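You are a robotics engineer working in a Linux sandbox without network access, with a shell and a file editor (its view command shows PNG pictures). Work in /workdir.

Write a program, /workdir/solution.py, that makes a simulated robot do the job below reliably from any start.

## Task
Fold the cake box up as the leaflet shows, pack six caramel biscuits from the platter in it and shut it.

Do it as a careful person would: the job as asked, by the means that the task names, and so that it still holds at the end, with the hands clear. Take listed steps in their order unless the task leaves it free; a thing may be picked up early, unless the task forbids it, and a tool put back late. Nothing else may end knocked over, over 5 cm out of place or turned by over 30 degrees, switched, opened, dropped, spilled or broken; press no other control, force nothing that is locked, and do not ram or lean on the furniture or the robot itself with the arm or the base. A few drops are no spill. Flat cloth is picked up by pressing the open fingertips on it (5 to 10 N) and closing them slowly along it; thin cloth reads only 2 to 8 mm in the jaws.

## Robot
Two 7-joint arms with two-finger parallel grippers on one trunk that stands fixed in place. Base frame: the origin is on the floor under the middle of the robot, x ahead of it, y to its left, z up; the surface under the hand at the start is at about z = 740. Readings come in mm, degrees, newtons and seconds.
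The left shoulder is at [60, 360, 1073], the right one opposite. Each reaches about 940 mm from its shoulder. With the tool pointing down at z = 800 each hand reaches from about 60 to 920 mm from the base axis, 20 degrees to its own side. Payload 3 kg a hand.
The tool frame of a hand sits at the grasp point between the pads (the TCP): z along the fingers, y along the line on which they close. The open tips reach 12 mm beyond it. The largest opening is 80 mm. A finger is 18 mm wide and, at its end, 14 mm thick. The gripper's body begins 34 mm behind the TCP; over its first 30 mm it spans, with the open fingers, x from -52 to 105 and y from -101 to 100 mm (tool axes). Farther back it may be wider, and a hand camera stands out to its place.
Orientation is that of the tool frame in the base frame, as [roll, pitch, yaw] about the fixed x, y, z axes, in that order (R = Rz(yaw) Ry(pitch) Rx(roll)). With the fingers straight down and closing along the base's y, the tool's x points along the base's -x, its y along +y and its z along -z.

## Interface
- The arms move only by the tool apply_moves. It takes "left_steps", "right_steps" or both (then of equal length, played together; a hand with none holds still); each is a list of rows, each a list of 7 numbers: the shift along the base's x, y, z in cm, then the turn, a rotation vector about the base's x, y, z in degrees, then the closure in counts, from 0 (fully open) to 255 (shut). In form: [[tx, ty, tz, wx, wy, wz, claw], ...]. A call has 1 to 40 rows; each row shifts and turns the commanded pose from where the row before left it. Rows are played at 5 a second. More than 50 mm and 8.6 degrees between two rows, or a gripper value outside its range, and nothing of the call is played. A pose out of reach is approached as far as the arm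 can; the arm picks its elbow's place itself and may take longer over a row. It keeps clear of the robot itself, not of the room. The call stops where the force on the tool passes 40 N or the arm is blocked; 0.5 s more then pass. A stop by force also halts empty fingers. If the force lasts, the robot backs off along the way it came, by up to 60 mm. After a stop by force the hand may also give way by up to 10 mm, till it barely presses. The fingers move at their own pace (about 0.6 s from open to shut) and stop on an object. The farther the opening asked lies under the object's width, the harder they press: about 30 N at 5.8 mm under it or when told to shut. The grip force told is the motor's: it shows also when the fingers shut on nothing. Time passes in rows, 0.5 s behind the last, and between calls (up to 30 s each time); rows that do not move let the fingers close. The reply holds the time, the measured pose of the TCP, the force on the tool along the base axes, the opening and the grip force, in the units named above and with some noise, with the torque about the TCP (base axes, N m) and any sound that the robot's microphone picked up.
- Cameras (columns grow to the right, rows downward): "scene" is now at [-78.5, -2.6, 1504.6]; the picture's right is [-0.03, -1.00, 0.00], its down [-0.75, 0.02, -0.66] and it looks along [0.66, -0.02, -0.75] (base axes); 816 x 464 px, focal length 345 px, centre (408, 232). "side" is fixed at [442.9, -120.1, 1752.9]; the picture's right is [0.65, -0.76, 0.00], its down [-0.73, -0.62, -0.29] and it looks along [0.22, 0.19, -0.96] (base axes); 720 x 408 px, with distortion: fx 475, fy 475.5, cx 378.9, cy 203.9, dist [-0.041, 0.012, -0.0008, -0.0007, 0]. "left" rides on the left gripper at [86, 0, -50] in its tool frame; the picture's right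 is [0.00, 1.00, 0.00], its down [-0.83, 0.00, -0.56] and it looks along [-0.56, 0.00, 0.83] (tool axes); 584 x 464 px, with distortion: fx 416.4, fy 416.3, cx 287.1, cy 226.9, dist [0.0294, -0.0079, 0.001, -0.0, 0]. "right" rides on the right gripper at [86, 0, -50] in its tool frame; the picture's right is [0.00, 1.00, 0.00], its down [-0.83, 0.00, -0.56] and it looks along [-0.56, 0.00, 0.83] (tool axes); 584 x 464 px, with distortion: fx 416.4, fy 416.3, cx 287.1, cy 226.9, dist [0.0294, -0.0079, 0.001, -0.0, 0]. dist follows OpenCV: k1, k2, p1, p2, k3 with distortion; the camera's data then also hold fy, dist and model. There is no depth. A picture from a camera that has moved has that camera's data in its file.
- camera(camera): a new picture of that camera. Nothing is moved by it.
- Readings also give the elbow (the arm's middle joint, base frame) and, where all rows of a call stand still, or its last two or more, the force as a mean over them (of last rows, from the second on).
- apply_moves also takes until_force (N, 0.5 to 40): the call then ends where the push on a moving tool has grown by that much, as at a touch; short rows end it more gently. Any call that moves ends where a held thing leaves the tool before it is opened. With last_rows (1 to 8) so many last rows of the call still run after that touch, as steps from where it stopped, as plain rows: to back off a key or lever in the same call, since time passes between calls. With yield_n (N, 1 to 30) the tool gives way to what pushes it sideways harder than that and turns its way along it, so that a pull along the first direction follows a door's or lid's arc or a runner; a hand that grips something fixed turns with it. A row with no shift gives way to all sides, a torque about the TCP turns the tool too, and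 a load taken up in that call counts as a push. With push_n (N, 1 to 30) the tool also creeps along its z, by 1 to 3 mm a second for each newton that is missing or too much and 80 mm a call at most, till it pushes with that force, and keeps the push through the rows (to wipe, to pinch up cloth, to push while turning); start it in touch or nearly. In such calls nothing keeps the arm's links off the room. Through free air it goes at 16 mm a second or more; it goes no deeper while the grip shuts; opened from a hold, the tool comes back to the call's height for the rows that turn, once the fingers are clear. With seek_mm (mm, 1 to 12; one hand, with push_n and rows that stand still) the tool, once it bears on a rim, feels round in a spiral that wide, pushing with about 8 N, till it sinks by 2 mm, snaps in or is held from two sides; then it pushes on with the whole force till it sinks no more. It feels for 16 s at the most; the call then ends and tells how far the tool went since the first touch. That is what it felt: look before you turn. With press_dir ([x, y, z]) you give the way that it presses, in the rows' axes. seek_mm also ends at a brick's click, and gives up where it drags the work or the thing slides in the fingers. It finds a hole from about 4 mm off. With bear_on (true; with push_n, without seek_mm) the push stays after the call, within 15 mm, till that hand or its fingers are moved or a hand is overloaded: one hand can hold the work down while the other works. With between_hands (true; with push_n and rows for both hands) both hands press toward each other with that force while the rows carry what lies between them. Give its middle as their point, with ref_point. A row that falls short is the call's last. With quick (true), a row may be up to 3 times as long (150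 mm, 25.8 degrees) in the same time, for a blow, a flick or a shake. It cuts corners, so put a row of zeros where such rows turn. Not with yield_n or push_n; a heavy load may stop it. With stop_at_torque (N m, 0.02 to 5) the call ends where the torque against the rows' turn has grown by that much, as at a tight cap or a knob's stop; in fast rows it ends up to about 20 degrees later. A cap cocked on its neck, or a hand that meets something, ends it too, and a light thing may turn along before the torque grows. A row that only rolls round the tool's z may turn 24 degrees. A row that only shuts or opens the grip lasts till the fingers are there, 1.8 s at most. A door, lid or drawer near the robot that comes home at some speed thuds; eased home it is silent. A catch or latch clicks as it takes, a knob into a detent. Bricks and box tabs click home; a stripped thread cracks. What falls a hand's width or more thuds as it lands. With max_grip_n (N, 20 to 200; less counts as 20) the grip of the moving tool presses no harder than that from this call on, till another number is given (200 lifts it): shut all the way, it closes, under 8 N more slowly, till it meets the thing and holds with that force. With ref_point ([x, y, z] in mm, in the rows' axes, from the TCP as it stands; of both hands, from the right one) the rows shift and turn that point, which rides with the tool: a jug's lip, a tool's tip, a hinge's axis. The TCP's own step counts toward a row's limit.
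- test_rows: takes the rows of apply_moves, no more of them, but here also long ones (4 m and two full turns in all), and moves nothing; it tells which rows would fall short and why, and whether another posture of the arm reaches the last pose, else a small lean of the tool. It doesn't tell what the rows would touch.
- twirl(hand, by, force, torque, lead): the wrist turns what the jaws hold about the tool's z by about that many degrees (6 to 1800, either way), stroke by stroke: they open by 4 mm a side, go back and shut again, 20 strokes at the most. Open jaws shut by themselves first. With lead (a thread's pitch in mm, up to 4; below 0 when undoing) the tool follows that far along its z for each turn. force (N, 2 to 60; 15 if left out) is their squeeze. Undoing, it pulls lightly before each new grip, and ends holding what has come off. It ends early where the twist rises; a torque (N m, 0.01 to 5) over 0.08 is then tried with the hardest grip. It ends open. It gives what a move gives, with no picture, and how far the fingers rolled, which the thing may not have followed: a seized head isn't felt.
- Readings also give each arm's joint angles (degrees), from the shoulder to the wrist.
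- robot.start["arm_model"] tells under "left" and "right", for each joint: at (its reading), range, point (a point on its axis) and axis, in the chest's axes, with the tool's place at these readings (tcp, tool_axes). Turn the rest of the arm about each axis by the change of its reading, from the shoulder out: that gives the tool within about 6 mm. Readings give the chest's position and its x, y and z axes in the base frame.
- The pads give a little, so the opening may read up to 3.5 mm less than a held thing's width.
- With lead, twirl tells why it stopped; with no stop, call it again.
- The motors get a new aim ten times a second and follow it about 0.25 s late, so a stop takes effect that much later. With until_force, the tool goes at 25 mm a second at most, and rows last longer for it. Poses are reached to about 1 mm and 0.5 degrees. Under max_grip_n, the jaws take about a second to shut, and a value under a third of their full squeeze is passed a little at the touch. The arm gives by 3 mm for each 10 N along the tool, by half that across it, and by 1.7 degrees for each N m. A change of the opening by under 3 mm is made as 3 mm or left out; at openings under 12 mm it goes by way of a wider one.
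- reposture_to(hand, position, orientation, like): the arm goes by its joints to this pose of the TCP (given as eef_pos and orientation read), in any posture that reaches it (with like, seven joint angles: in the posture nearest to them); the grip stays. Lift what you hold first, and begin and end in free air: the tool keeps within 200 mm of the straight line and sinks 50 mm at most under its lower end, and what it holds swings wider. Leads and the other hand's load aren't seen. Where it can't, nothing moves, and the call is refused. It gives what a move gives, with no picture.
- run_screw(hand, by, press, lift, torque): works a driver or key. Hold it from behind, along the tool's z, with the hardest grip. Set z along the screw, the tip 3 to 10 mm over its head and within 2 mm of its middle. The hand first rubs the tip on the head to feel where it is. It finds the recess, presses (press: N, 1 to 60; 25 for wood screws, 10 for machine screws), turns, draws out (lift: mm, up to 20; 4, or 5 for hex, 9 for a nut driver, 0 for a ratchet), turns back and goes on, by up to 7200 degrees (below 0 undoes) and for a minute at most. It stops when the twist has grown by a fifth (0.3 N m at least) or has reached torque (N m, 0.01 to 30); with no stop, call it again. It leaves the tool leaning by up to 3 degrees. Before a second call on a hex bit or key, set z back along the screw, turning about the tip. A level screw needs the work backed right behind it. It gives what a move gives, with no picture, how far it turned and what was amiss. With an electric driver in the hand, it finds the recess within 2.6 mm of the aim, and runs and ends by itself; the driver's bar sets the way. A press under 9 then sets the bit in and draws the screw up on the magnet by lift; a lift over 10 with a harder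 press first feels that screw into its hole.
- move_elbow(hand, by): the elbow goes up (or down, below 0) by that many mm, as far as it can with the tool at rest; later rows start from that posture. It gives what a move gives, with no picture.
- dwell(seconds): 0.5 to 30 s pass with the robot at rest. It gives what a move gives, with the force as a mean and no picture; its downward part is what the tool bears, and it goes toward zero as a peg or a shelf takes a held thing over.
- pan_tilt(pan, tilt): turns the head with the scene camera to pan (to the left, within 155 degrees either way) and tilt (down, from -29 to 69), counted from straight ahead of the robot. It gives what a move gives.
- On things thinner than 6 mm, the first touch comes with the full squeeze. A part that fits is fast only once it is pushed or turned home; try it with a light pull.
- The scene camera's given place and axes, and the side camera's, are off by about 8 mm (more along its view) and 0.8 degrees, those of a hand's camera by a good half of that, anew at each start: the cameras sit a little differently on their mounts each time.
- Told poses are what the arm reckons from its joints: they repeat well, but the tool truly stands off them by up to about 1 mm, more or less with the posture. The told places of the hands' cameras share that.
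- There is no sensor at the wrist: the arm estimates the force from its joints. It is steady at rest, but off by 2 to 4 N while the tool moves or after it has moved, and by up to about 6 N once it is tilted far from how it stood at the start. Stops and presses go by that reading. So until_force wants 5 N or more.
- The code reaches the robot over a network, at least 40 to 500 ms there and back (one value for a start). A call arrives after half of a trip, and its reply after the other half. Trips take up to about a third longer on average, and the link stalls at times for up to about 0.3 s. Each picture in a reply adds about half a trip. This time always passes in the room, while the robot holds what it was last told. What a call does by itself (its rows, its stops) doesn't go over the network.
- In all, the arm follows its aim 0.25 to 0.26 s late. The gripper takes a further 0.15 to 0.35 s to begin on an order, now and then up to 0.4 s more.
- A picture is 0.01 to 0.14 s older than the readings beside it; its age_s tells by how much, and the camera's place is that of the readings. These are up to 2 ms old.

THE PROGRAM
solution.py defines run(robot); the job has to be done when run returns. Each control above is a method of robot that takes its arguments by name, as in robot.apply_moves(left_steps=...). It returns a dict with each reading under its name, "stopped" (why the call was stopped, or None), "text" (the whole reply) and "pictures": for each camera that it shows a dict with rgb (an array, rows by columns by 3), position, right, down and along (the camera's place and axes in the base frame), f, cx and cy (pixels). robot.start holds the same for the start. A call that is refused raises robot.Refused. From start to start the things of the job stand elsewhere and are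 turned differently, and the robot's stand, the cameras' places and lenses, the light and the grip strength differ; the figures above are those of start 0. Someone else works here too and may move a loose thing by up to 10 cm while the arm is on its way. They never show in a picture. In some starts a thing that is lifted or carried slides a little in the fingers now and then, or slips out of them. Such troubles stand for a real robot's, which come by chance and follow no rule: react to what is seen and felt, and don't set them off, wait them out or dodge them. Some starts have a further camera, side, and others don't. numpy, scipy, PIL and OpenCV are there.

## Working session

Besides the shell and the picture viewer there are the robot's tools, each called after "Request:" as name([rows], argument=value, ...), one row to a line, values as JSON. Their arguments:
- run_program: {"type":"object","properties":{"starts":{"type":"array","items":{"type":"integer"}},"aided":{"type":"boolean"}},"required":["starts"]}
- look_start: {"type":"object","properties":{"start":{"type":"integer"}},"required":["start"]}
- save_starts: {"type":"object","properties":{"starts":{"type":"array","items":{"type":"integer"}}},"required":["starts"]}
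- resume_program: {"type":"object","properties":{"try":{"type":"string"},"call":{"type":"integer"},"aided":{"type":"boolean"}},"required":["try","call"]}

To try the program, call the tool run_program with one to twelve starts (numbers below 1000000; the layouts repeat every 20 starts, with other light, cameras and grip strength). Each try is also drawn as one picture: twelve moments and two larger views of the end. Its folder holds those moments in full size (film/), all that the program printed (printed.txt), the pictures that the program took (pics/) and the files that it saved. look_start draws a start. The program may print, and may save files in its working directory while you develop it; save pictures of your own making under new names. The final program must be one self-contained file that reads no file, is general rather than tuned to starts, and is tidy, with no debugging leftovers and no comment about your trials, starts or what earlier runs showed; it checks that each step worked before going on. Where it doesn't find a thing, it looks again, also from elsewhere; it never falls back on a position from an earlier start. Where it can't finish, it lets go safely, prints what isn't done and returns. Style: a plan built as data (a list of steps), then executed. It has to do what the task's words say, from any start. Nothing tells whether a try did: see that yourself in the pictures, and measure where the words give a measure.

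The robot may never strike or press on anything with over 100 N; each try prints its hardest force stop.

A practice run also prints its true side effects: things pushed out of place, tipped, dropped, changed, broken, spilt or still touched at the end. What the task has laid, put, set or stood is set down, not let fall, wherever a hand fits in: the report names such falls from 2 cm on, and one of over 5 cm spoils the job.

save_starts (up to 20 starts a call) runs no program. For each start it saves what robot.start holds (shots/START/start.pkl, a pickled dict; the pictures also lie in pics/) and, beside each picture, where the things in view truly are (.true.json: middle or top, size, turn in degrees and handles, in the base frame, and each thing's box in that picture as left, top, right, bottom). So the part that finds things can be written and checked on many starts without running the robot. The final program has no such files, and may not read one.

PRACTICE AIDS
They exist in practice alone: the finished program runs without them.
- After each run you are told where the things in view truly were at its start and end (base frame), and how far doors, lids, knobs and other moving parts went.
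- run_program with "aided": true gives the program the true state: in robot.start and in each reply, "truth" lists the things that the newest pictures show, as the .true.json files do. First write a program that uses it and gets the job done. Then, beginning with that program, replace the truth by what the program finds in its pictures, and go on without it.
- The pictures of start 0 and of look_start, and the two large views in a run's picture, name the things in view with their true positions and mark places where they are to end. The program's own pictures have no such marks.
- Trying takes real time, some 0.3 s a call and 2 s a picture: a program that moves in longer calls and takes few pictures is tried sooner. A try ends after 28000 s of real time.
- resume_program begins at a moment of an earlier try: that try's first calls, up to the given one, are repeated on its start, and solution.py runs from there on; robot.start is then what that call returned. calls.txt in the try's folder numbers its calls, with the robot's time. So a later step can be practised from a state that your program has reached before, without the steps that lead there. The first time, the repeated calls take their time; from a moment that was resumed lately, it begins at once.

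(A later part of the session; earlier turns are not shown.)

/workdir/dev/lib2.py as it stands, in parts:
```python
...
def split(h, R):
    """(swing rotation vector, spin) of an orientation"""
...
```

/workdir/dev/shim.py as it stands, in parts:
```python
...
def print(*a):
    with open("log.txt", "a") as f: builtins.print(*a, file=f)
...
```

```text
truly, at the start (base frame, mm): cake box middle [574.0, 10.0, 741.0], turned -28.0 degrees; caramel biscuit middle [700.0, -247.0, 758.0], turned -150.0 degrees; cake box inside top [574.0, 11.0, 743.0], turned -28.0 degrees; caramel biscuit middle [777.0, -324.0, 758.0], turned 90.0 degrees; caramel biscuit middle [622.0, -247.0, 758.0], turned -70.0 degrees; caramel biscuit middle [621.0, -323.0, 758.0], turned -110.0 degrees; caramel biscuit middle [778.0, -248.0, 758.0], turned 130.0 degrees; caramel biscuit middle [699.0, -323.0, 758.0], turned 170.0 degrees; cake box right side middle [674.0, -44.0, 741.0], turned to 0.0 degrees (shut 90.0, open 0.0); cake box back wall middle [630.0, 115.0, 741.0], turned to -0.0 degrees (shut 90.0, open 0.0); cake box left side middle [473.0, 64.0, 741.0], turned to 0.0 degrees (shut 90.0, open 0.0); cake box front wall middle [517.0, -95.0, 741.0], turned to -0.0 degrees (shut 90.0, open 0.0); cake box right back ear middle [730.0, 61.0, 741.0], turned to 0.0 degrees (shut 90.0, open 0.0); cake box wall top middle [504.0, -120.0, 741.0], turned to -0.0 degrees (shut 90.0, open 0.0); cake box right front ear middle [617.0, -150.0, 741.0], turned to -0.0 degrees (shut 90.0, open 0.0); cake box left back ear middle [529.0, 168.0, 741.0], turned to 0.0 degrees (shut 90.0, open 0.0)
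truly, at the end (base frame, mm): cake box middle [535.0, 184.0, 741.0], turned 16.0 degrees; caramel biscuit middle [555.0, 244.0, 753.0], turned 20.0 degrees; caramel biscuit middle [489.0, 226.0, 753.0], turned -60.0 degrees; caramel biscuit middle [565.0, 196.0, 753.0], turned -140.0 degrees; caramel biscuit middle [500.0, 178.0, 753.0], turned -21.0 degrees; caramel biscuit middle [578.0, 148.0, 753.0], turned -100.0 degrees; caramel biscuit middle [514.0, 128.0, 753.0], turned -158.0 degrees; cake box wall top middle [559.0, 96.0, 791.0], turned to 87.7 degrees (shut 90.0, open 0.0); cake box left front ear middle [501.0, 80.0, 766.0], turned to 89.6 degrees (shut 90.0, open 0.0); cake box lid flap middle [557.0, 104.0, 771.0], turned to 87.2 degrees (shut 90.0, open 0.0); cake box front wall middle [560.0, 92.0, 766.0], turned to 89.4 degrees (shut 90.0, open 0.0); cake box inner wall middle [558.0, 99.0, 767.0], turned to 91.4 degrees (shut 90.0, open 0.0); cake box lid middle [533.0, 191.0, 791.0], turned to 92.4 degrees (shut 90.0, open 0.0); cake box right front ear middle [617.0, 112.0, 766.0], turned to 89.6 degrees (shut 90.0, open 0.0); cake box left lid wing middle [453.0, 165.0, 772.0], turned to 95.1 degrees (shut 90.0, open 0.0); cake box left side middle [449.0, 160.0, 766.0], turned to 90.2 degrees (shut 90.0, open 0.0)
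truly, parts that move: cake box right side turns from 90 (shut) to 0 (open) degrees: 0 at the start, 0 to 137.8 on the way, 89.6 at the end; cake box back wall turns from 90 (shut) to 0 (open) degrees: -0 at the start, -0.8 to 90.5 on the way, 87.4 at the end; cake box left side turns from 90 (shut) to 0 (open) degrees: 0 at the start, 0 to 138.8 on the way, 90.2 at the end; cake box front wall turns from 90 (shut) to 0 (open) degrees: -0 at the start, -0 to 90.5 on the way, 89.4 at the end; cake box right back ear turns from 90 (shut) to 0 (open) degrees: 0 at the start, -6.6 to 147.3 on the way, 89.4 at the end; cake box wall top turns from 90 (shut) to 0 (open) degrees: -0 at the start, -0.2 to 97.6 on the way, 87.7 at the end; cake box right front ear turns from 90 (shut) to 0 (open) degrees: -0 at the start, -6.7 to 150 on the way, 89.6 at the end; cake box left back ear turns from 90 (shut) to 0 (open) degrees: 0 at the start, -8.8 to 148.7 on the way, 89.4 at the end
pack biscuit 6: nothing is between the pads
The box is folded, packed with six biscuits and shut.

start 407: the program ran to its end; ended at 1234 s after 672 calls; force stops 0; side effects: none; picture: runs/111_start407/film.png
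truly, at the start (base frame, mm): cake box middle [587.0, 53.0, 741.0], turned 21.0 degrees; caramel biscuit middle [753.0, -251.0, 758.0], turned 110.0 degrees; cake box inside top [587.0, 55.0, 743.0], turned 21.0 degrees; caramel biscuit middle [728.0, -179.0, 758.0], turned 150.0 degrees; caramel biscuit middle [680.0, -277.0, 758.0], turned -170.0 degrees; caramel biscuit middle [606.0, -303.0, 758.0], turned -90.0 degrees; caramel biscuit middle [581.0, -232.0, 758.0], turned -50.0 degrees; caramel biscuit middle [654.0, -205.0, 758.0], turned -130.0 degrees; platter middle [667.0, -241.0, 744.0], turned 110.0 degrees; red t-shirt middle [776.0, -457.0, 772.0], its own corners (two of the hem, then the upper outer ends) [[758.0, -466.0, 761.0], [779.0, -472.0, 741.0], [795.0, -397.0, 741.0], [800.0, -562.0, 747.0]], the middle of its top edge [838.0, -461.0, 741.0], 19% lying open; cake box left back ear middle [439.0, 124.0, 741.0], turned to 0.0 degrees (shut 90.0, open 0.0); cake box left side middle [481.0, 13.0, 741.0], turned to 0.0 degrees (shut 90.0, open 0.0); cake box back wall middle [545.0, 165.0, 741.0], turned to -0.0 degrees (shut 90.0, open 0.0); cake box inner wall middle [649.0, -110.0, 741.0], turned to 0.0 degrees (shut 90.0, open 0.0); cake box left front ear middle [523.0, -100.0, 741.0], turned to -0.0 degrees (shut 90.0, open 0.0); cake box left lid wing middle [406.0, 237.0, 741.0], turned to 0.0 degrees (shut 90.0, open 0.0)
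truly, at the end (base frame, mm): cake box middle [538.0, 179.0, 741.0], turned 13.0 degrees; caramel biscuit middle [560.0, 239.0, 753.0], turned -41.0 degrees; cake box inside top [538.0, 180.0, 743.0], turned 13.0 degrees; caramel biscuit middle [493.0, 225.0, 753.0], turned 3.0 degrees; caramel biscuit middle [569.0, 192.0, 753.0], turned -122.0 degrees; caramel biscuit middle [501.0, 178.0, 753.0], turned -81.0 degrees; caramel biscuit middle [582.0, 143.0, 753.0], turned -1.0 degrees; caramel biscuit middle [516.0, 126.0, 753.0], turned -161.0 degrees; cake box wall top middle [559.0, 90.0, 791.0], turned to 88.6 degrees (shut 90.0, open 0.0); cake box left front ear middle [500.0, 76.0, 766.0], turned to 89.6 degrees (shut 90.0, open 0.0); cake box lid flap middle [557.0, 98.0, 771.0], turned to 87.1 degrees (shut 90.0, open 0.0); cake box front wall middle [560.0, 86.0, 766.0], turned to 89.4 degrees (shut 90.0, open 0.0); cake box inner wall middle [558.0, 93.0, 767.0], turned to 90.6 degrees (shut 90.0, open 0.0); cake box right front ear middle [618.0, 103.0, 766.0], turned to 89.6 degrees (shut 90.0, open 0.0); cake box lid middle [537.0, 186.0, 791.0], turned to 92.5 degrees (shut 90.0, open 0.0); cake box left lid wing middle [456.0, 163.0, 772.0], turned to 94.5 degrees (shut 90.0, open 0.0)
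truly, parts that move: cake box left back ear turns from 90 (shut) to 0 (open) degrees: 0 at the start, -9 to 147 on the way, 89.4 at the end; cake box left side turns from 90 (shut) to 0 (open) degrees: 0 at the start, 0 to 138.9 on the way, 90 at the end; cake box back wall turns from 90 (shut) to 0 (open) degrees: -0 at the start, -0.6 to 90.5 on the way, 87.4 at the end; cake box inner wall turns from 90 (shut) to 0 (open) degrees: 0 at the start, 0 to 106.8 on the way, 90.6 at the end; cake box left front ear turns from 90 (shut) to 0 (open) degrees: -0 at the start, -9.1 to 149.6 on the way, 89.6 at the end; cake box left lid wing turns from 90 (shut) to 0 (open) degrees: 0 at the start, 0 to 161.6 on the way, 94.5 at the end; cake box lid turns from 90 (shut) to 0 (open) degrees: 0 at the start, -2.7 to 92.5 on the way, 92.5 at the end; cake box front wall turns from 90 (shut) to 0 (open) degrees: -0 at the start, -0.1 to 90.5 on the way, 89.4 at the end
The box is folded, packed with six biscuits and shut.

start 408: the program ran to its end; ended at 1225 s after 627 calls; force stops 0; side effects: none; picture: runs/111_start408/film.png
truly, at the start (base frame, mm): cake box middle [544.0, 237.0, 741.0], turned -3.0 degrees; caramel biscuit middle [475.0, -65.0, 758.0], turned -110.0 degrees; cake box inside top [544.0, 238.0, 743.0], turned -3.0 degrees; caramel biscuit middle [619.0, -161.0, 758.0], turned 10.0 degrees; caramel biscuit middle [580.0, -94.0, 758.0], turned -70.0 degrees; caramel biscuit middle [541.0, -27.0, 758.0], turned -150.0 degrees; caramel biscuit middle [514.0, -132.0, 758.0], turned -30.0 degrees; caramel biscuit middle [553.0, -200.0, 758.0], turned 50.0 degrees; cake box left side middle [430.0, 242.0, 741.0], turned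 to 0.0 degrees (shut 90.0, open 0.0); cake box back wall middle [549.0, 356.0, 741.0], turned to -0.0 degrees (shut 90.0, open 0.0); cake box front wall middle [539.0, 118.0, 741.0], turned to -0.0 degrees (shut 90.0, open 0.0); platter middle [547.0, -113.0, 744.0], turned -150.0 degrees; cake box right side middle [658.0, 232.0, 741.0], turned to 0.0 degrees (shut 90.0, open 0.0); cake box left back ear middle [435.0, 361.0, 741.0], turned to 0.0 degrees (shut 90.0, open 0.0); cake box left front ear middle [425.0, 122.0, 741.0], turned to -0.0 degrees (shut 90.0, open 0.0); cake box wall top middle [537.0, 90.0, 741.0], turned to -0.0 degrees (shut 90.0, open 0.0)
truly, at the end (base frame, mm): cake box middle [539.0, 183.0, 741.0], turned 15.0 degrees; caramel biscuit middle [557.0, 246.0, 753.0], turned -60.0 degrees; cake box inside top [538.0, 185.0, 743.0], turned 15.0 degrees; caramel biscuit middle [490.0, 227.0, 753.0], turned -20.0 degrees; caramel biscuit middle [571.0, 198.0, 753.0], turned 20.0 degrees; caramel biscuit middle [505.0, 179.0, 753.0], turned 60.0 degrees; caramel biscuit middle [585.0, 148.0, 753.0], turned 100.0 degrees; caramel biscuit middle [519.0, 130.0, 753.0], turned 140.0 degrees; cake box wall top middle [562.0, 94.0, 791.0], turned to 88.4 degrees (shut 90.0, open 0.0); cake box left front ear middle [504.0, 79.0, 766.0], turned to 89.6 degrees (shut 90.0, open 0.0); cake box lid flap middle [560.0, 102.0, 770.0], turned to 87.0 degrees (shut 90.0, open 0.0); cake box front wall middle [563.0, 91.0, 766.0], turned to 89.4 degrees (shut 90.0, open 0.0); cake box inner wall middle [561.0, 98.0, 767.0], turned to 90.8 degrees (shut 90.0, open 0.0); cake box lid middle [537.0, 190.0, 790.0], turned to 92.7 degrees (shut 90.0, open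 0.0); cake box right front ear middle [621.0, 110.0, 766.0], turned to 89.6 degrees (shut 90.0, open 0.0); cake box left lid wing middle [457.0, 165.0, 771.0], turned to 95.2 degrees (shut 90.0, open 0.0)
truly, parts that move: cake box left side turns from 90 (shut) to 0 (open) degrees: 0 at the start, 0 to 137.2 on the way, 89.9 at the end; cake box back wall turns from 90 (shut) to 0 (open) degrees: -0 at the start, -0 to 90.5 on the way, 87.4 at the end; cake box front wall turns from 90 (shut) to 0 (open) degrees: -0 at the start, -0.6 to 90.7 on the way, 89.4 at the end; cake box right side turns from 90 (shut) to 0 (open) degrees: 0 at the start, 0 to 139.5 on the way, 89.8 at the end; cake box left back ear turns from 90 (shut) to 0 (open) degrees: 0 at the start, -5.5 to 149.5 on the way, 89.4 at the end; cake box left front ear turns from 90 (shut) to 0 (open) degrees: -0 at the start, -5.5 to 150.9 on the way, 89.6 at the end; cake box wall top turns from 90 (shut) to 0 (open) degrees: -0 at the start, -0.1 to 97.6 on the way, 88.4 at the end; cake box inner wall turns from 90 (shut) to 0 (open) degrees: 0 at the start, 0 to 109.4 on the way, 90.8 at the end
The box is folded, packed with six biscuits and shut.

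start 409: the program ran to its end; ended at 1390 s after 666 calls; force stops 0; side effects: none; picture: runs/111_start409/film.png
truly, at the start (base frame, mm): cake box middle [569.0, 201.0, 741.0], turned 7.0 degrees; caramel biscuit middle [669.0, -121.0, 758.0], turned 108.0 degrees; cake box inside top [569.0, 203.0, 743.0], turned 7.0 degrees; caramel biscuit middle [516.0, -40.0, 758.0], turned -92.0 degrees; caramel biscuit middle [672.0, -45.0, 758.0], turned 68.0 degrees; caramel biscuit middle [591.0, -118.0, 758.0], turned 28.0 degrees; caramel biscuit middle [594.0, -43.0, 758.0], turned -12.0 degrees; caramel biscuit middle [513.0, -116.0, 758.0], turned -52.0 degrees; cake box right side middle [683.0, 215.0, 741.0], turned to 0.0 degrees (shut 90.0, open 0.0); cake box back wall middle [555.0, 319.0, 741.0], turned to -0.0 degrees (shut 90.0, open 0.0); cake box right back ear middle [668.0, 333.0, 741.0], turned to 0.0 degrees (shut 90.0, open 0.0); cake box left side middle [456.0, 187.0, 741.0], turned to 0.0 degrees (shut 90.0, open 0.0); cake box front wall middle [584.0, 83.0, 741.0], turned to -0.0 degrees (shut 90.0, open 0.0); cake box right front ear middle [697.0, 96.0, 741.0], turned to -0.0 degrees (shut 90.0, open 0.0); cake box left back ear middle [442.0, 305.0, 741.0], turned to 0.0 degrees (shut 90.0, open 0.0); cake box wall top middle [588.0, 55.0, 741.0], turned to -0.0 degrees (shut 90.0, open 0.0)
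truly, at the end (base frame, mm): cake box middle [537.0, 182.0, 741.0], turned 15.0 degrees; caramel biscuit middle [556.0, 244.0, 753.0], turned -1.0 degrees; cake box inside top [536.0, 184.0, 743.0], turned 15.0 degrees; caramel biscuit middle [489.0, 226.0, 753.0], turned 79.0 degrees; caramel biscuit middle [568.0, 195.0, 753.0], turned 158.0 degrees; caramel biscuit middle [502.0, 179.0, 753.0], turned 38.0 degrees; caramel biscuit middle [579.0, 149.0, 753.0], turned 118.0 degrees; caramel biscuit middle [514.0, 131.0, 753.0], turned -161.0 degrees; cake box wall top middle [560.0, 94.0, 791.0], turned to 88.5 degrees (shut 90.0, open 0.0); cake box left front ear middle [502.0, 78.0, 766.0], turned to 89.6 degrees (shut 90.0, open 0.0); cake box lid flap middle [558.0, 102.0, 770.0], turned to 87.1 degrees (shut 90.0, open 0.0); cake box front wall middle [561.0, 91.0, 766.0], turned to 89.4 degrees (shut 90.0, open 0.0); cake box inner wall middle [559.0, 98.0, 767.0], turned to 90.6 degrees (shut 90.0, open 0.0); cake box lid middle [535.0, 189.0, 791.0], turned to 92.5 degrees (shut 90.0, open 0.0); cake box right front ear middle [619.0, 110.0, 766.0], turned to 89.6 degrees (shut 90.0, open 0.0); cake box left lid wing middle [455.0, 164.0, 771.0], turned to 94.7 degrees (shut 90.0, open 0.0)
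truly, parts that move: cake box right side turns from 90 (shut) to 0 (open) degrees: 0 at the start, 0 to 139.2 on the way, 89.6 at the end; cake box back wall turns from 90 (shut) to 0 (open) degrees: -0 at the start, -0.5 to 90.5 on the way, 87.4 at the end; cake box right back ear turns from 90 (shut) to 0 (open) degrees: 0 at the start, -9.6 to 148.1 on the way, 89.4 at the end; cake box left side turns from 90 (shut) to 0 (open) degrees: 0 at the start, 0 to 139.4 on the way, 89.9 at the end; cake box front wall turns from 90 (shut) to 0 (open) degrees: -0 at the start, -0 to 90.7 on the way, 89.4 at the end; cake box right front ear turns from 90 (shut) to 0 (open) degrees: -0 at the start, -9.7 to 149.7 on the way, 89.6 at the end; cake box left back ear turns from 90 (shut) to 0 (open) degrees: 0 at the start, -10.1 to 148.9 on the way, 89.4 at the end; cake box wall top turns from 90 (shut) to 0 (open) degrees: -0 at the start, -0.2 to 97.7 on the way, 88.5 at the end
The box is folded, packed with six biscuits and shut.

start 410: the program ran to its end; ended at 1270 s after 663 calls; force stops 0; side effects: none; picture: runs/111_start410/film.png
truly, at the start (base frame, mm): cake box middle [550.0, 149.0, 741.0], turned -21.0 degrees; caramel biscuit middle [594.0, -169.0, 758.0], turned -7.0 degrees; cake box inside top [550.0, 151.0, 743.0], turned -21.0 degrees; caramel biscuit middle [676.0, -241.0, 758.0], turned 113.0 degrees; caramel biscuit middle [598.0, -245.0, 758.0], turned 33.0 degrees; caramel biscuit middle [520.0, -250.0, 758.0], turned -47.0 degrees; caramel biscuit middle [672.0, -165.0, 758.0], turned 73.0 degrees; caramel biscuit middle [516.0, -174.0, 758.0], turned -87.0 degrees; cake box right side middle [656.0,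 109.0, 741.0], turned to 0.0 degrees (shut 90.0, open 0.0); cake box front wall middle [507.0, 38.0, 741.0], turned to -0.0 degrees (shut 90.0, open 0.0); cake box left side middle [443.0, 190.0, 741.0], turned to 0.0 degrees (shut 90.0, open 0.0); cake box back wall middle [592.0, 261.0, 741.0], turned to -0.0 degrees (shut 90.0, open 0.0); cake box wall top middle [497.0, 12.0, 741.0], turned to -0.0 degrees (shut 90.0, open 0.0); cake box right front ear middle [613.0, -4.0, 741.0], turned to -0.0 degrees (shut 90.0, open 0.0); cake box right back ear middle [698.0, 220.0, 741.0], turned to 0.0 degrees (shut 90.0, open 0.0); cake box left front ear middle [400.0, 77.0, 741.0], turned to -0.0 degrees (shut 90.0, open 0.0)
truly, at the end (base frame, mm): cake box middle [535.0, 182.0, 741.0], turned 15.0 degrees; caramel biscuit middle [554.0, 244.0, 753.0], turned 3.0 degrees; caramel biscuit middle [487.0, 228.0, 753.0], turned 83.0 degrees; caramel biscuit middle [565.0, 195.0, 753.0], turned 163.0 degrees; caramel biscuit middle [501.0, 178.0, 753.0], turned 43.0 degrees; caramel biscuit middle [578.0, 145.0, 753.0], turned 123.0 degrees; caramel biscuit middle [512.0, 129.0, 753.0], turned -157.0 degrees; cake box wall top middle [558.0, 94.0, 791.0], turned to 88.5 degrees (shut 90.0, open 0.0); cake box left front ear middle [500.0, 78.0, 766.0], turned to 89.6 degrees (shut 90.0, open 0.0); cake box lid flap middle [556.0, 102.0, 770.0], turned to 86.9 degrees (shut 90.0, open 0.0); cake box front wall middle [559.0, 90.0, 766.0], turned to 89.4 degrees (shut 90.0, open 0.0); cake box inner wall middle [557.0, 97.0, 767.0], turned to 90.7 degrees (shut 90.0, open 0.0); cake box right front ear middle [616.0, 109.0, 766.0], turned to 89.6 degrees (shut 90.0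, open 0.0); cake box lid middle [533.0, 189.0, 790.0], turned to 92.7 degrees (shut 90.0, open 0.0); cake box left lid wing middle [453.0, 165.0, 771.0], turned to 95.5 degrees (shut 90.0, open 0.0); cake box left side middle [448.0, 159.0, 766.0], turned to 89.9 degrees (shut 90.0, open 0.0)
truly, parts that move: cake box right side turns from 90 (shut) to 0 (open) degrees: 0 at the start, 0 to 137.9 on the way, 89.8 at the end; cake box front wall turns from 90 (shut) to 0 (open) degrees: -0 at the start, -0.3 to 90.6 on the way, 89.4 at the end; cake box left side turns from 90 (shut) to 0 (open) degrees: 0 at the start, 0 to 139 on the way, 89.9 at the end; cake box back wall turns from 90 (shut) to 0 (open) degrees: -0 at the start, -0 to 90.5 on the way, 87.4 at the end; cake box wall top turns from 90 (shut) to 0 (open) degrees: -0 at the start, -0.2 to 97.5 on the way, 88.5 at the end; cake box right front ear turns from 90 (shut) to 0 (open) degrees: -0 at the start, -7 to 147.7 on the way, 89.6 at the end; cake box right back ear turns from 90 (shut) to 0 (open) degrees: 0 at the start, -6.9 to 147 on the way, 89.4 at the end; cake box left front ear turns from 90 (shut) to 0 (open) degrees: -0 at the start, -9.3 to 150.8 on the way, 89.6 at the end
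The box is folded, packed with six biscuits and shut.

start 411: the program ran to its end; ended at 1301 s after 665 calls; force stops 0; side effects: none; picture: runs/111_start411/film.png
truly, at the start (base frame, mm): cake box middle [553.0, 201.0, 741.0], turned 15.0 degrees; caramel biscuit middle [522.0, -133.0, 758.0], turned -88.0 degrees; cake box inside top [553.0, 202.0, 743.0], turned 15.0 degrees; caramel biscuit middle [559.0, -64.0, 758.0], turned -168.0 degrees; caramel biscuit middle [626.0, -100.0, 758.0], turned 152.0 degrees; caramel biscuit middle [552.0, -237.0, 758.0], turned -48.0 degrees; caramel biscuit middle [589.0, -169.0, 758.0], turned -128.0 degrees; caramel biscuit middle [485.0, -202.0, 758.0], turned -8.0 degrees; cake box left side middle [443.0, 171.0, 741.0], turned to 0.0 degrees (shut 90.0, open 0.0); cake box left front ear middle [474.0, 55.0, 741.0], turned to -0.0 degrees (shut 90.0, open 0.0); cake box front wall middle [584.0, 85.0, 741.0], turned to -0.0 degrees (shut 90.0, open 0.0); red t-shirt middle [776.0, -307.0, 772.0], its own corners (two of the hem, then the upper outer ends) [[758.0, -316.0, 761.0], [779.0, -322.0, 741.0], [795.0, -247.0, 741.0], [800.0, -412.0, 747.0]], the middle of its top edge [838.0, -311.0, 741.0], 19% lying open; cake box wall top middle [591.0, 58.0, 741.0], turned to -0.0 degrees (shut 90.0, open 0.0); cake box inner wall middle [598.0, 32.0, 741.0], turned to 0.0 degrees (shut 90.0, open 0.0); cake box left back ear middle [413.0, 286.0, 741.0], turned to 0.0 degrees (shut 90.0, open 0.0); platter middle [556.0, -151.0, 744.0], turned 152.0 degrees
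truly, at the end (base frame, mm): cake box middle [539.0, 184.0, 741.0], turned 15.0 degrees; caramel biscuit middle [558.0, 246.0, 753.0], turned -78.0 degrees; cake box inside top [538.0, 186.0, 743.0], turned 15.0 degrees; caramel biscuit middle [491.0, 229.0, 753.0], turned -118.0 degrees; caramel biscuit middle [570.0, 198.0, 753.0], turned 2.0 degrees; caramel biscuit middle [505.0, 178.0, 753.0], turned -39.0 degrees; caramel biscuit middle [585.0, 149.0, 753.0], turned 79.0 degrees; caramel biscuit middle [518.0, 131.0, 753.0], turned 41.0 degrees; cake box wall top middle [562.0, 96.0, 791.0], turned to 87.8 degrees (shut 90.0, open 0.0); cake box left front ear middle [504.0, 80.0, 766.0], turned to 89.6 degrees (shut 90.0, open 0.0); cake box front wall middle [563.0, 92.0, 766.0], turned to 89.4 degrees (shut 90.0, open 0.0); cake box lid flap middle [560.0, 104.0, 769.0], turned to 86.7 degrees (shut 90.0, open 0.0); cake box inner wall middle [561.0, 99.0, 767.0], turned to 91.3 degrees (shut 90.0, open 0.0); cake box right front ear middle [620.0, 111.0, 766.0], turned to 89.6 degrees (shut 90.0, open 0.0); cake box lid middle [537.0, 191.0, 790.0], turned to 92.9 degrees (shut 90.0, open 0.0); cake box left lid wing middle [457.0, 167.0, 771.0], turned to 95.0 degrees (shut 90.0, open 0.0)
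truly, parts that move: cake box left side turns from 90 (shut) to 0 (open) degrees: 0 at the start, 0 to 138.9 on the way, 89.9 at the end; cake box left front ear turns from 90 (shut) to 0 (open) degrees: -0 at the start, -9.1 to 149.4 on the way, 89.6 at the end; cake box front wall turns from 90 (shut) to 0 (open) degrees: -0 at the start, -0.2 to 90.7 on the way, 89.4 at the end; cake box wall top turns from 90 (shut) to 0 (open) degrees: -0 at the start, -0.1 to 97.5 on the way, 87.8 at the end; cake box inner wall turns from 90 (shut) to 0 (open) degrees: 0 at the start, 0 to 109.1 on the way, 91.3 at the end; cake box left back ear turns from 90 (shut) to 0 (open) degrees: 0 at the start, -9 to 146.8 on the way, 89.4 at the end; cake box back wall turns from 90 (shut) to 0 (open) degrees: -0 at the start, -0.1 to 90.5 on the way, 87.5 at the end; cake box right side turns from 90 (shut) to 0 (open) degrees: 0 at the start, 0 to 138.8 on the way, 89.8 at the end
The box is folded, packed with six biscuits and shut.
```

```bash
cd /workdir; for d in runs/111_*; do cmp -s $d/solution.py solution.py && echo -n "same " || echo -n "DIFF "; echo "$d: $(tr '\n' '|' < $d/printed.txt)"; done; ls runs/111_start406/film runs/111_start406/pics | head -24; ls runs/111_start406/pics | wc -l; cp solution.py dev/solution_111.py; cp -r src dev/src_bak_111
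```

```text
same runs/111_start400: The box is folded, packed with six biscuits and shut.|
same runs/111_start401: The box is folded, packed with six biscuits and shut.|
same runs/111_start402: The box is folded, packed with six biscuits and shut.|
same runs/111_start403: The box is folded, packed with six biscuits and shut.|
same runs/111_start404: The box is folded, packed with six biscuits and shut.|
same runs/111_start405: The box is folded, packed with six biscuits and shut.|
same runs/111_start406: pack biscuit 6: nothing is between the pads|The box is folded, packed with six biscuits and shut.|
same runs/111_start407: The box is folded, packed with six biscuits and shut.|
same runs/111_start408: The box is folded, packed with six biscuits and shut.|
same runs/111_start409: The box is folded, packed with six biscuits and shut.|
same runs/111_start410: The box is folded, packed with six biscuits and shut.|
same runs/111_start411: The box is folded, packed with six biscuits and shut.|
runs/111_start406/film:
00_0s.png
01_52s.png
02_104s.png
03_150s.png
04_238s.png
05_383s.png
06_600s.png
07_779s.png
08_966s.png
09_1075s.png
10_1232s.png
11_1417s.png

runs/111_start406/pics:
000_left.json
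000_left.png
000_right.json
000_right.png
000_scene.json
000_scene.png
000_side.json
000_side.png
004_scene.json
266
```

View /workdir/runs/111_start406/film.png

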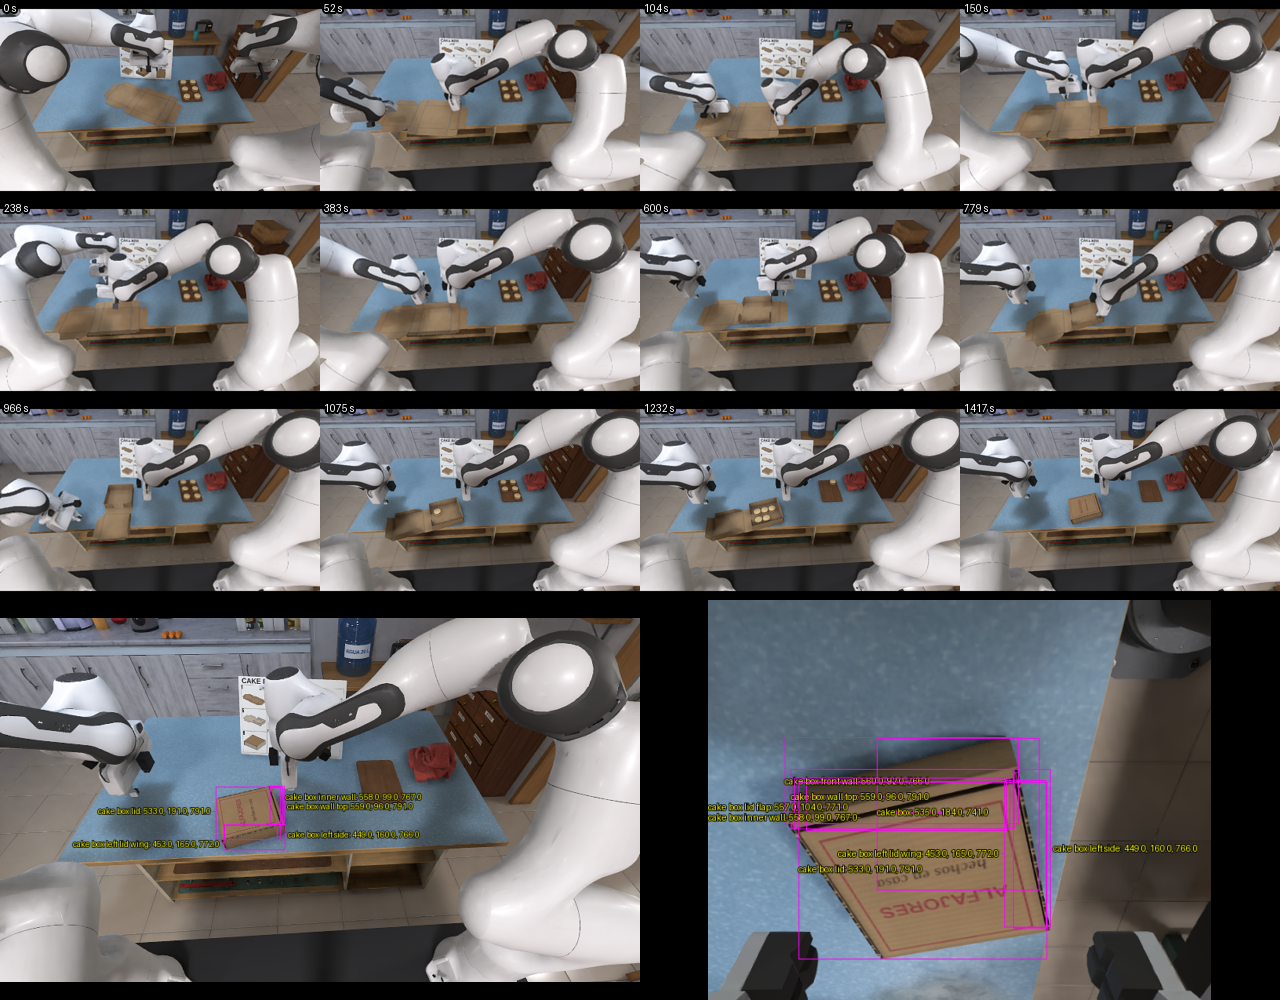

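```bash
cd /workdir; python3 - <<'E'
import glob,re,cv2,numpy as np
d='runs/111_start406'
C=[l.split() for l in open(d+'/calls.txt')]
sel=[c for c in C if c[0].isdigit() and 1225<float(c[1])<1320]
print(' '.join(f"{c[0]}:{c[3][:3]}" for c in sel))
lo,hi=int(sel[0][0]),int(sel[-1][0])
P=[p for p in sorted(glob.glob(d+'/pics/*.png')) if lo<=int(re.search(r'/(\d+)_',p.split('pics')[1])[1])<=hi+2 and 'left' not in p]
print([p.split('/')[-1] for p in P])
T=[]
for p in P[:12]:
    im=cv2.resize(cv2.imread(p),(340,250)); cv2.putText(im,p.split('/')[-1],(5,18),0,0.55,(0,255,255),2); T.append(im)
while len(T)%4: T.append(T[0]*0)
cv2.imwrite('v/r406.png',np.vstack([np.hstack(T[i:i+4]) for i in range(0,len(T),4)]))
E
ls v | grep -i leaf
```

```text
597:app 598:app 599:rep 600:app 601:cam 602:cam 603:cam 604:rep 605:app 606:app 607:cam 608:app 609:app 610:app 611:app 612:app 613:app 614:app 615:app 616:app 617:rep 618:app 619:rep 620:rep 621:rep 622:cam 623:cam 624:cam 625:rep 626:app 627:app 628:cam 629:app 630:app 631:app 632:app 633:app 634:app 635:app 636:app 637:app 638:rep 639:app 640:cam 641:cam 642:rep 643:app 644:cam 645:app
['600_right.png', '601_scene.png', '605_right.png', '619_right.png', '620_scene.png', '624_right.png', '638_right.png', '639_scene.png', '643_right.png']
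leaf.png
```

View /workdir/v/r406.png

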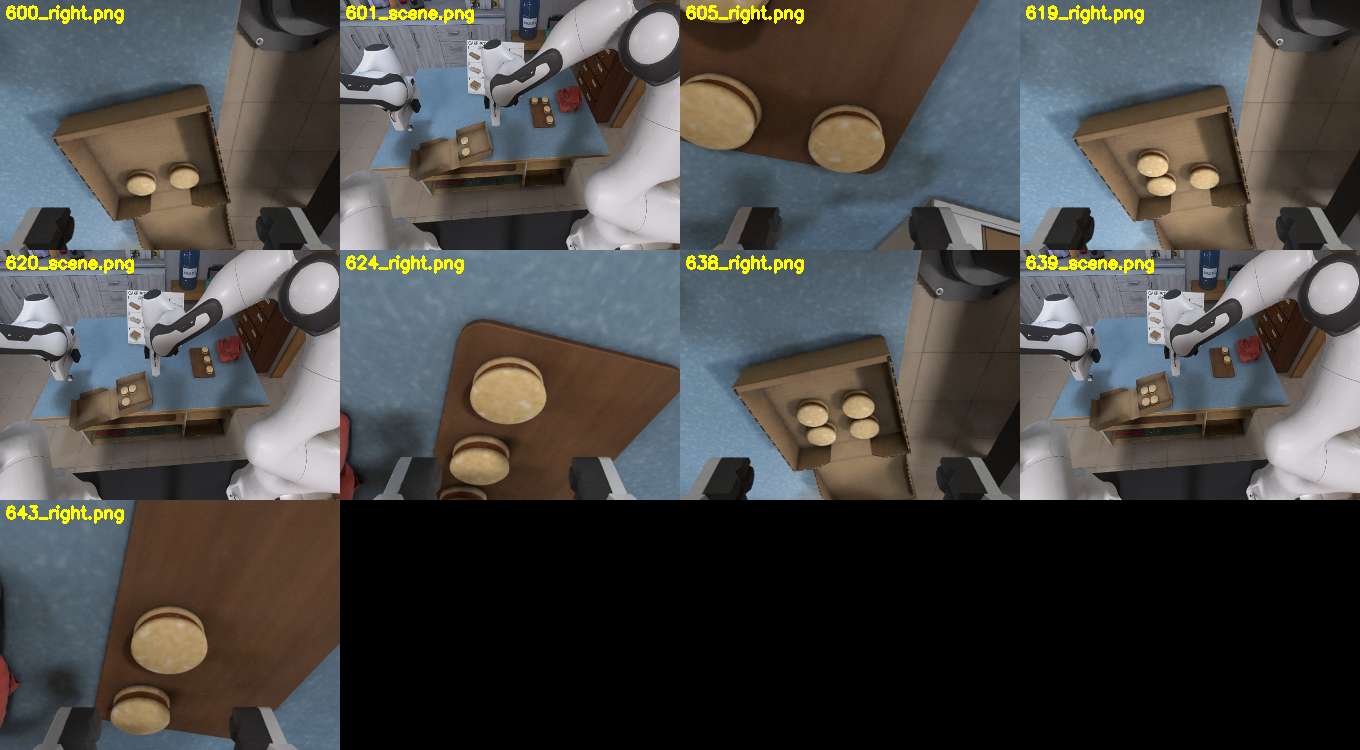

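```bash
cd /workdir; python3 - <<'E'
import glob,re,cv2,numpy as np
d='runs/111_start406'
P=[p for p in sorted(glob.glob(d+'/pics/*.png')) if 655<=int(p.split('/')[-1].split('_')[0])<=712 and 'left' not in p]
print([p.split('/')[-1] for p in P])
T=[]
for p in P[:8]:
    im=cv2.resize(cv2.imread(p),(340,250)); cv2.putText(im,p.split('/')[-1],(5,18),0,0.55,(0,255,255),2); T.append(im)
while len(T)%4: T.append(T[0]*0)
cv2.imwrite('v/r406.png',np.vstack([np.hstack(T[i:i+4]) for i in range(0,len(T),4)]))
E
```

```text
['657_right.png', '658_scene.png', '662_right.png', '678_right.png', '679_scene.png', '683_right.png', '696_right.png', '699_right.png']
```

View /workdir/v/r406.png

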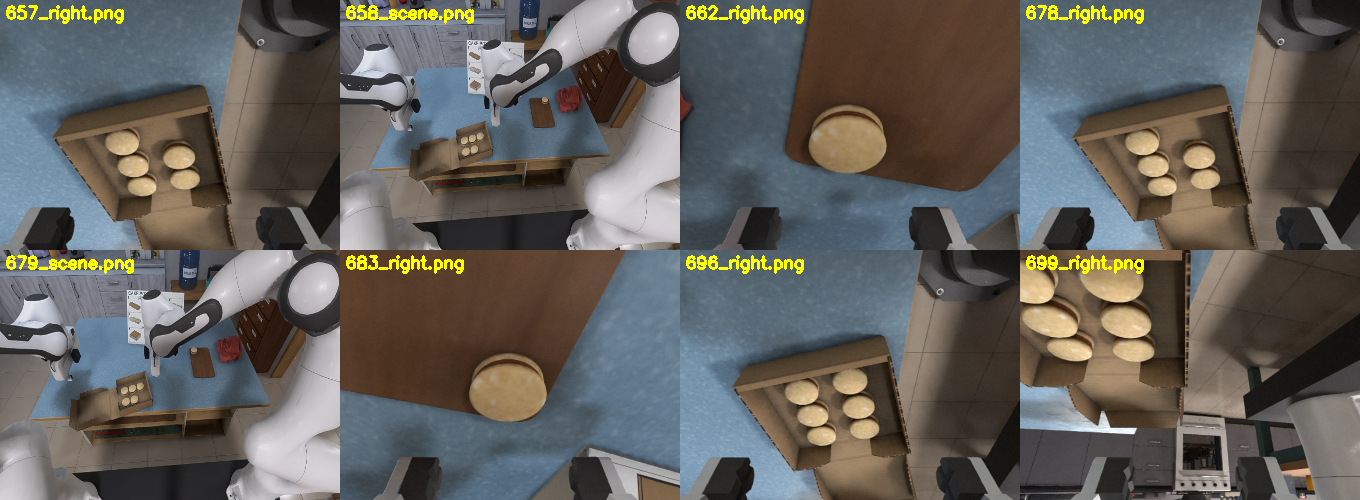

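View /workdir/v/leaf.png

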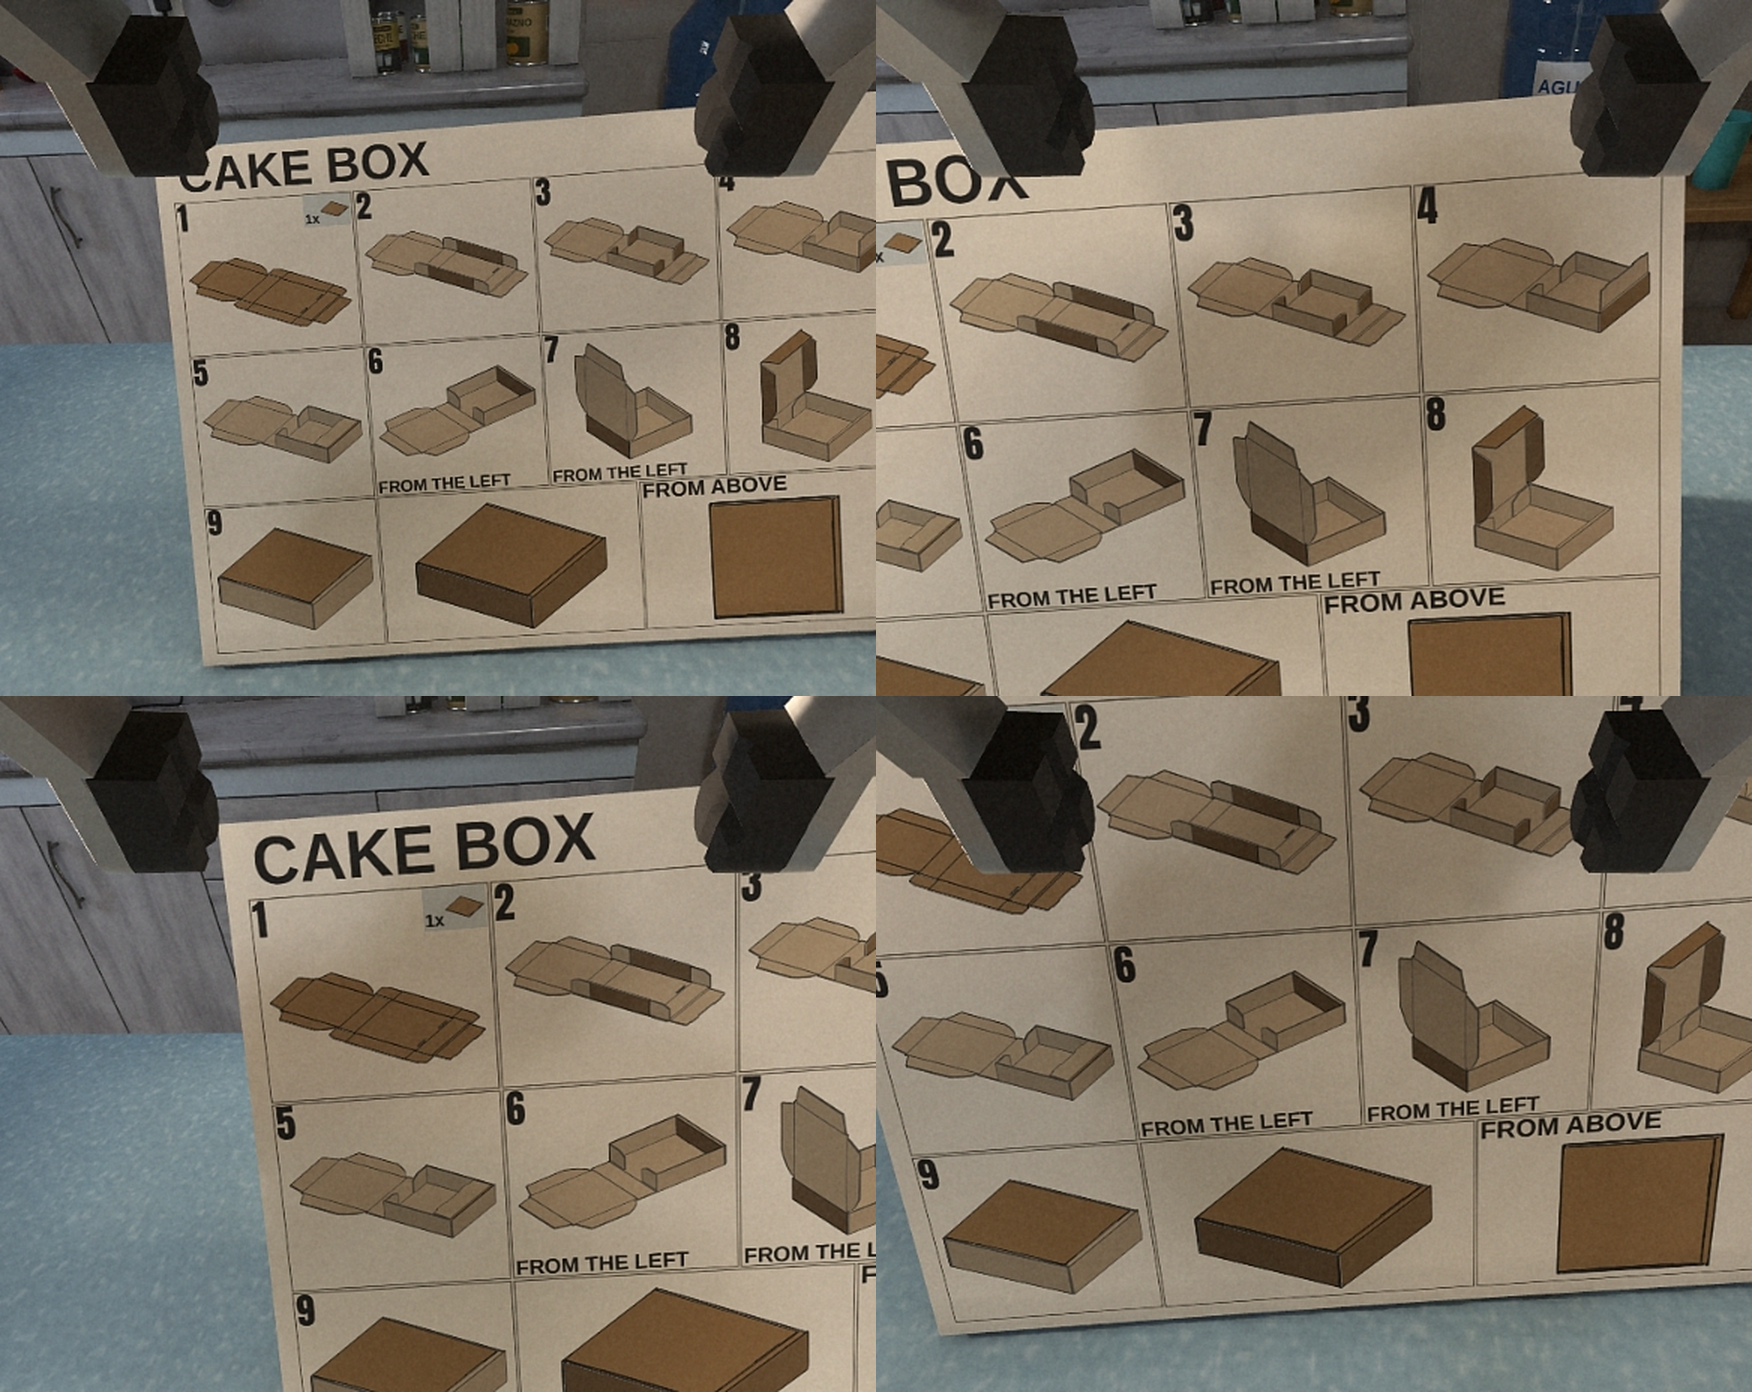

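```bash
cd /workdir && cmp solution.py dev/solution_111.py && echo same && wc solution.py
```

```text
same
 1530  8970 73451 solution.py
```

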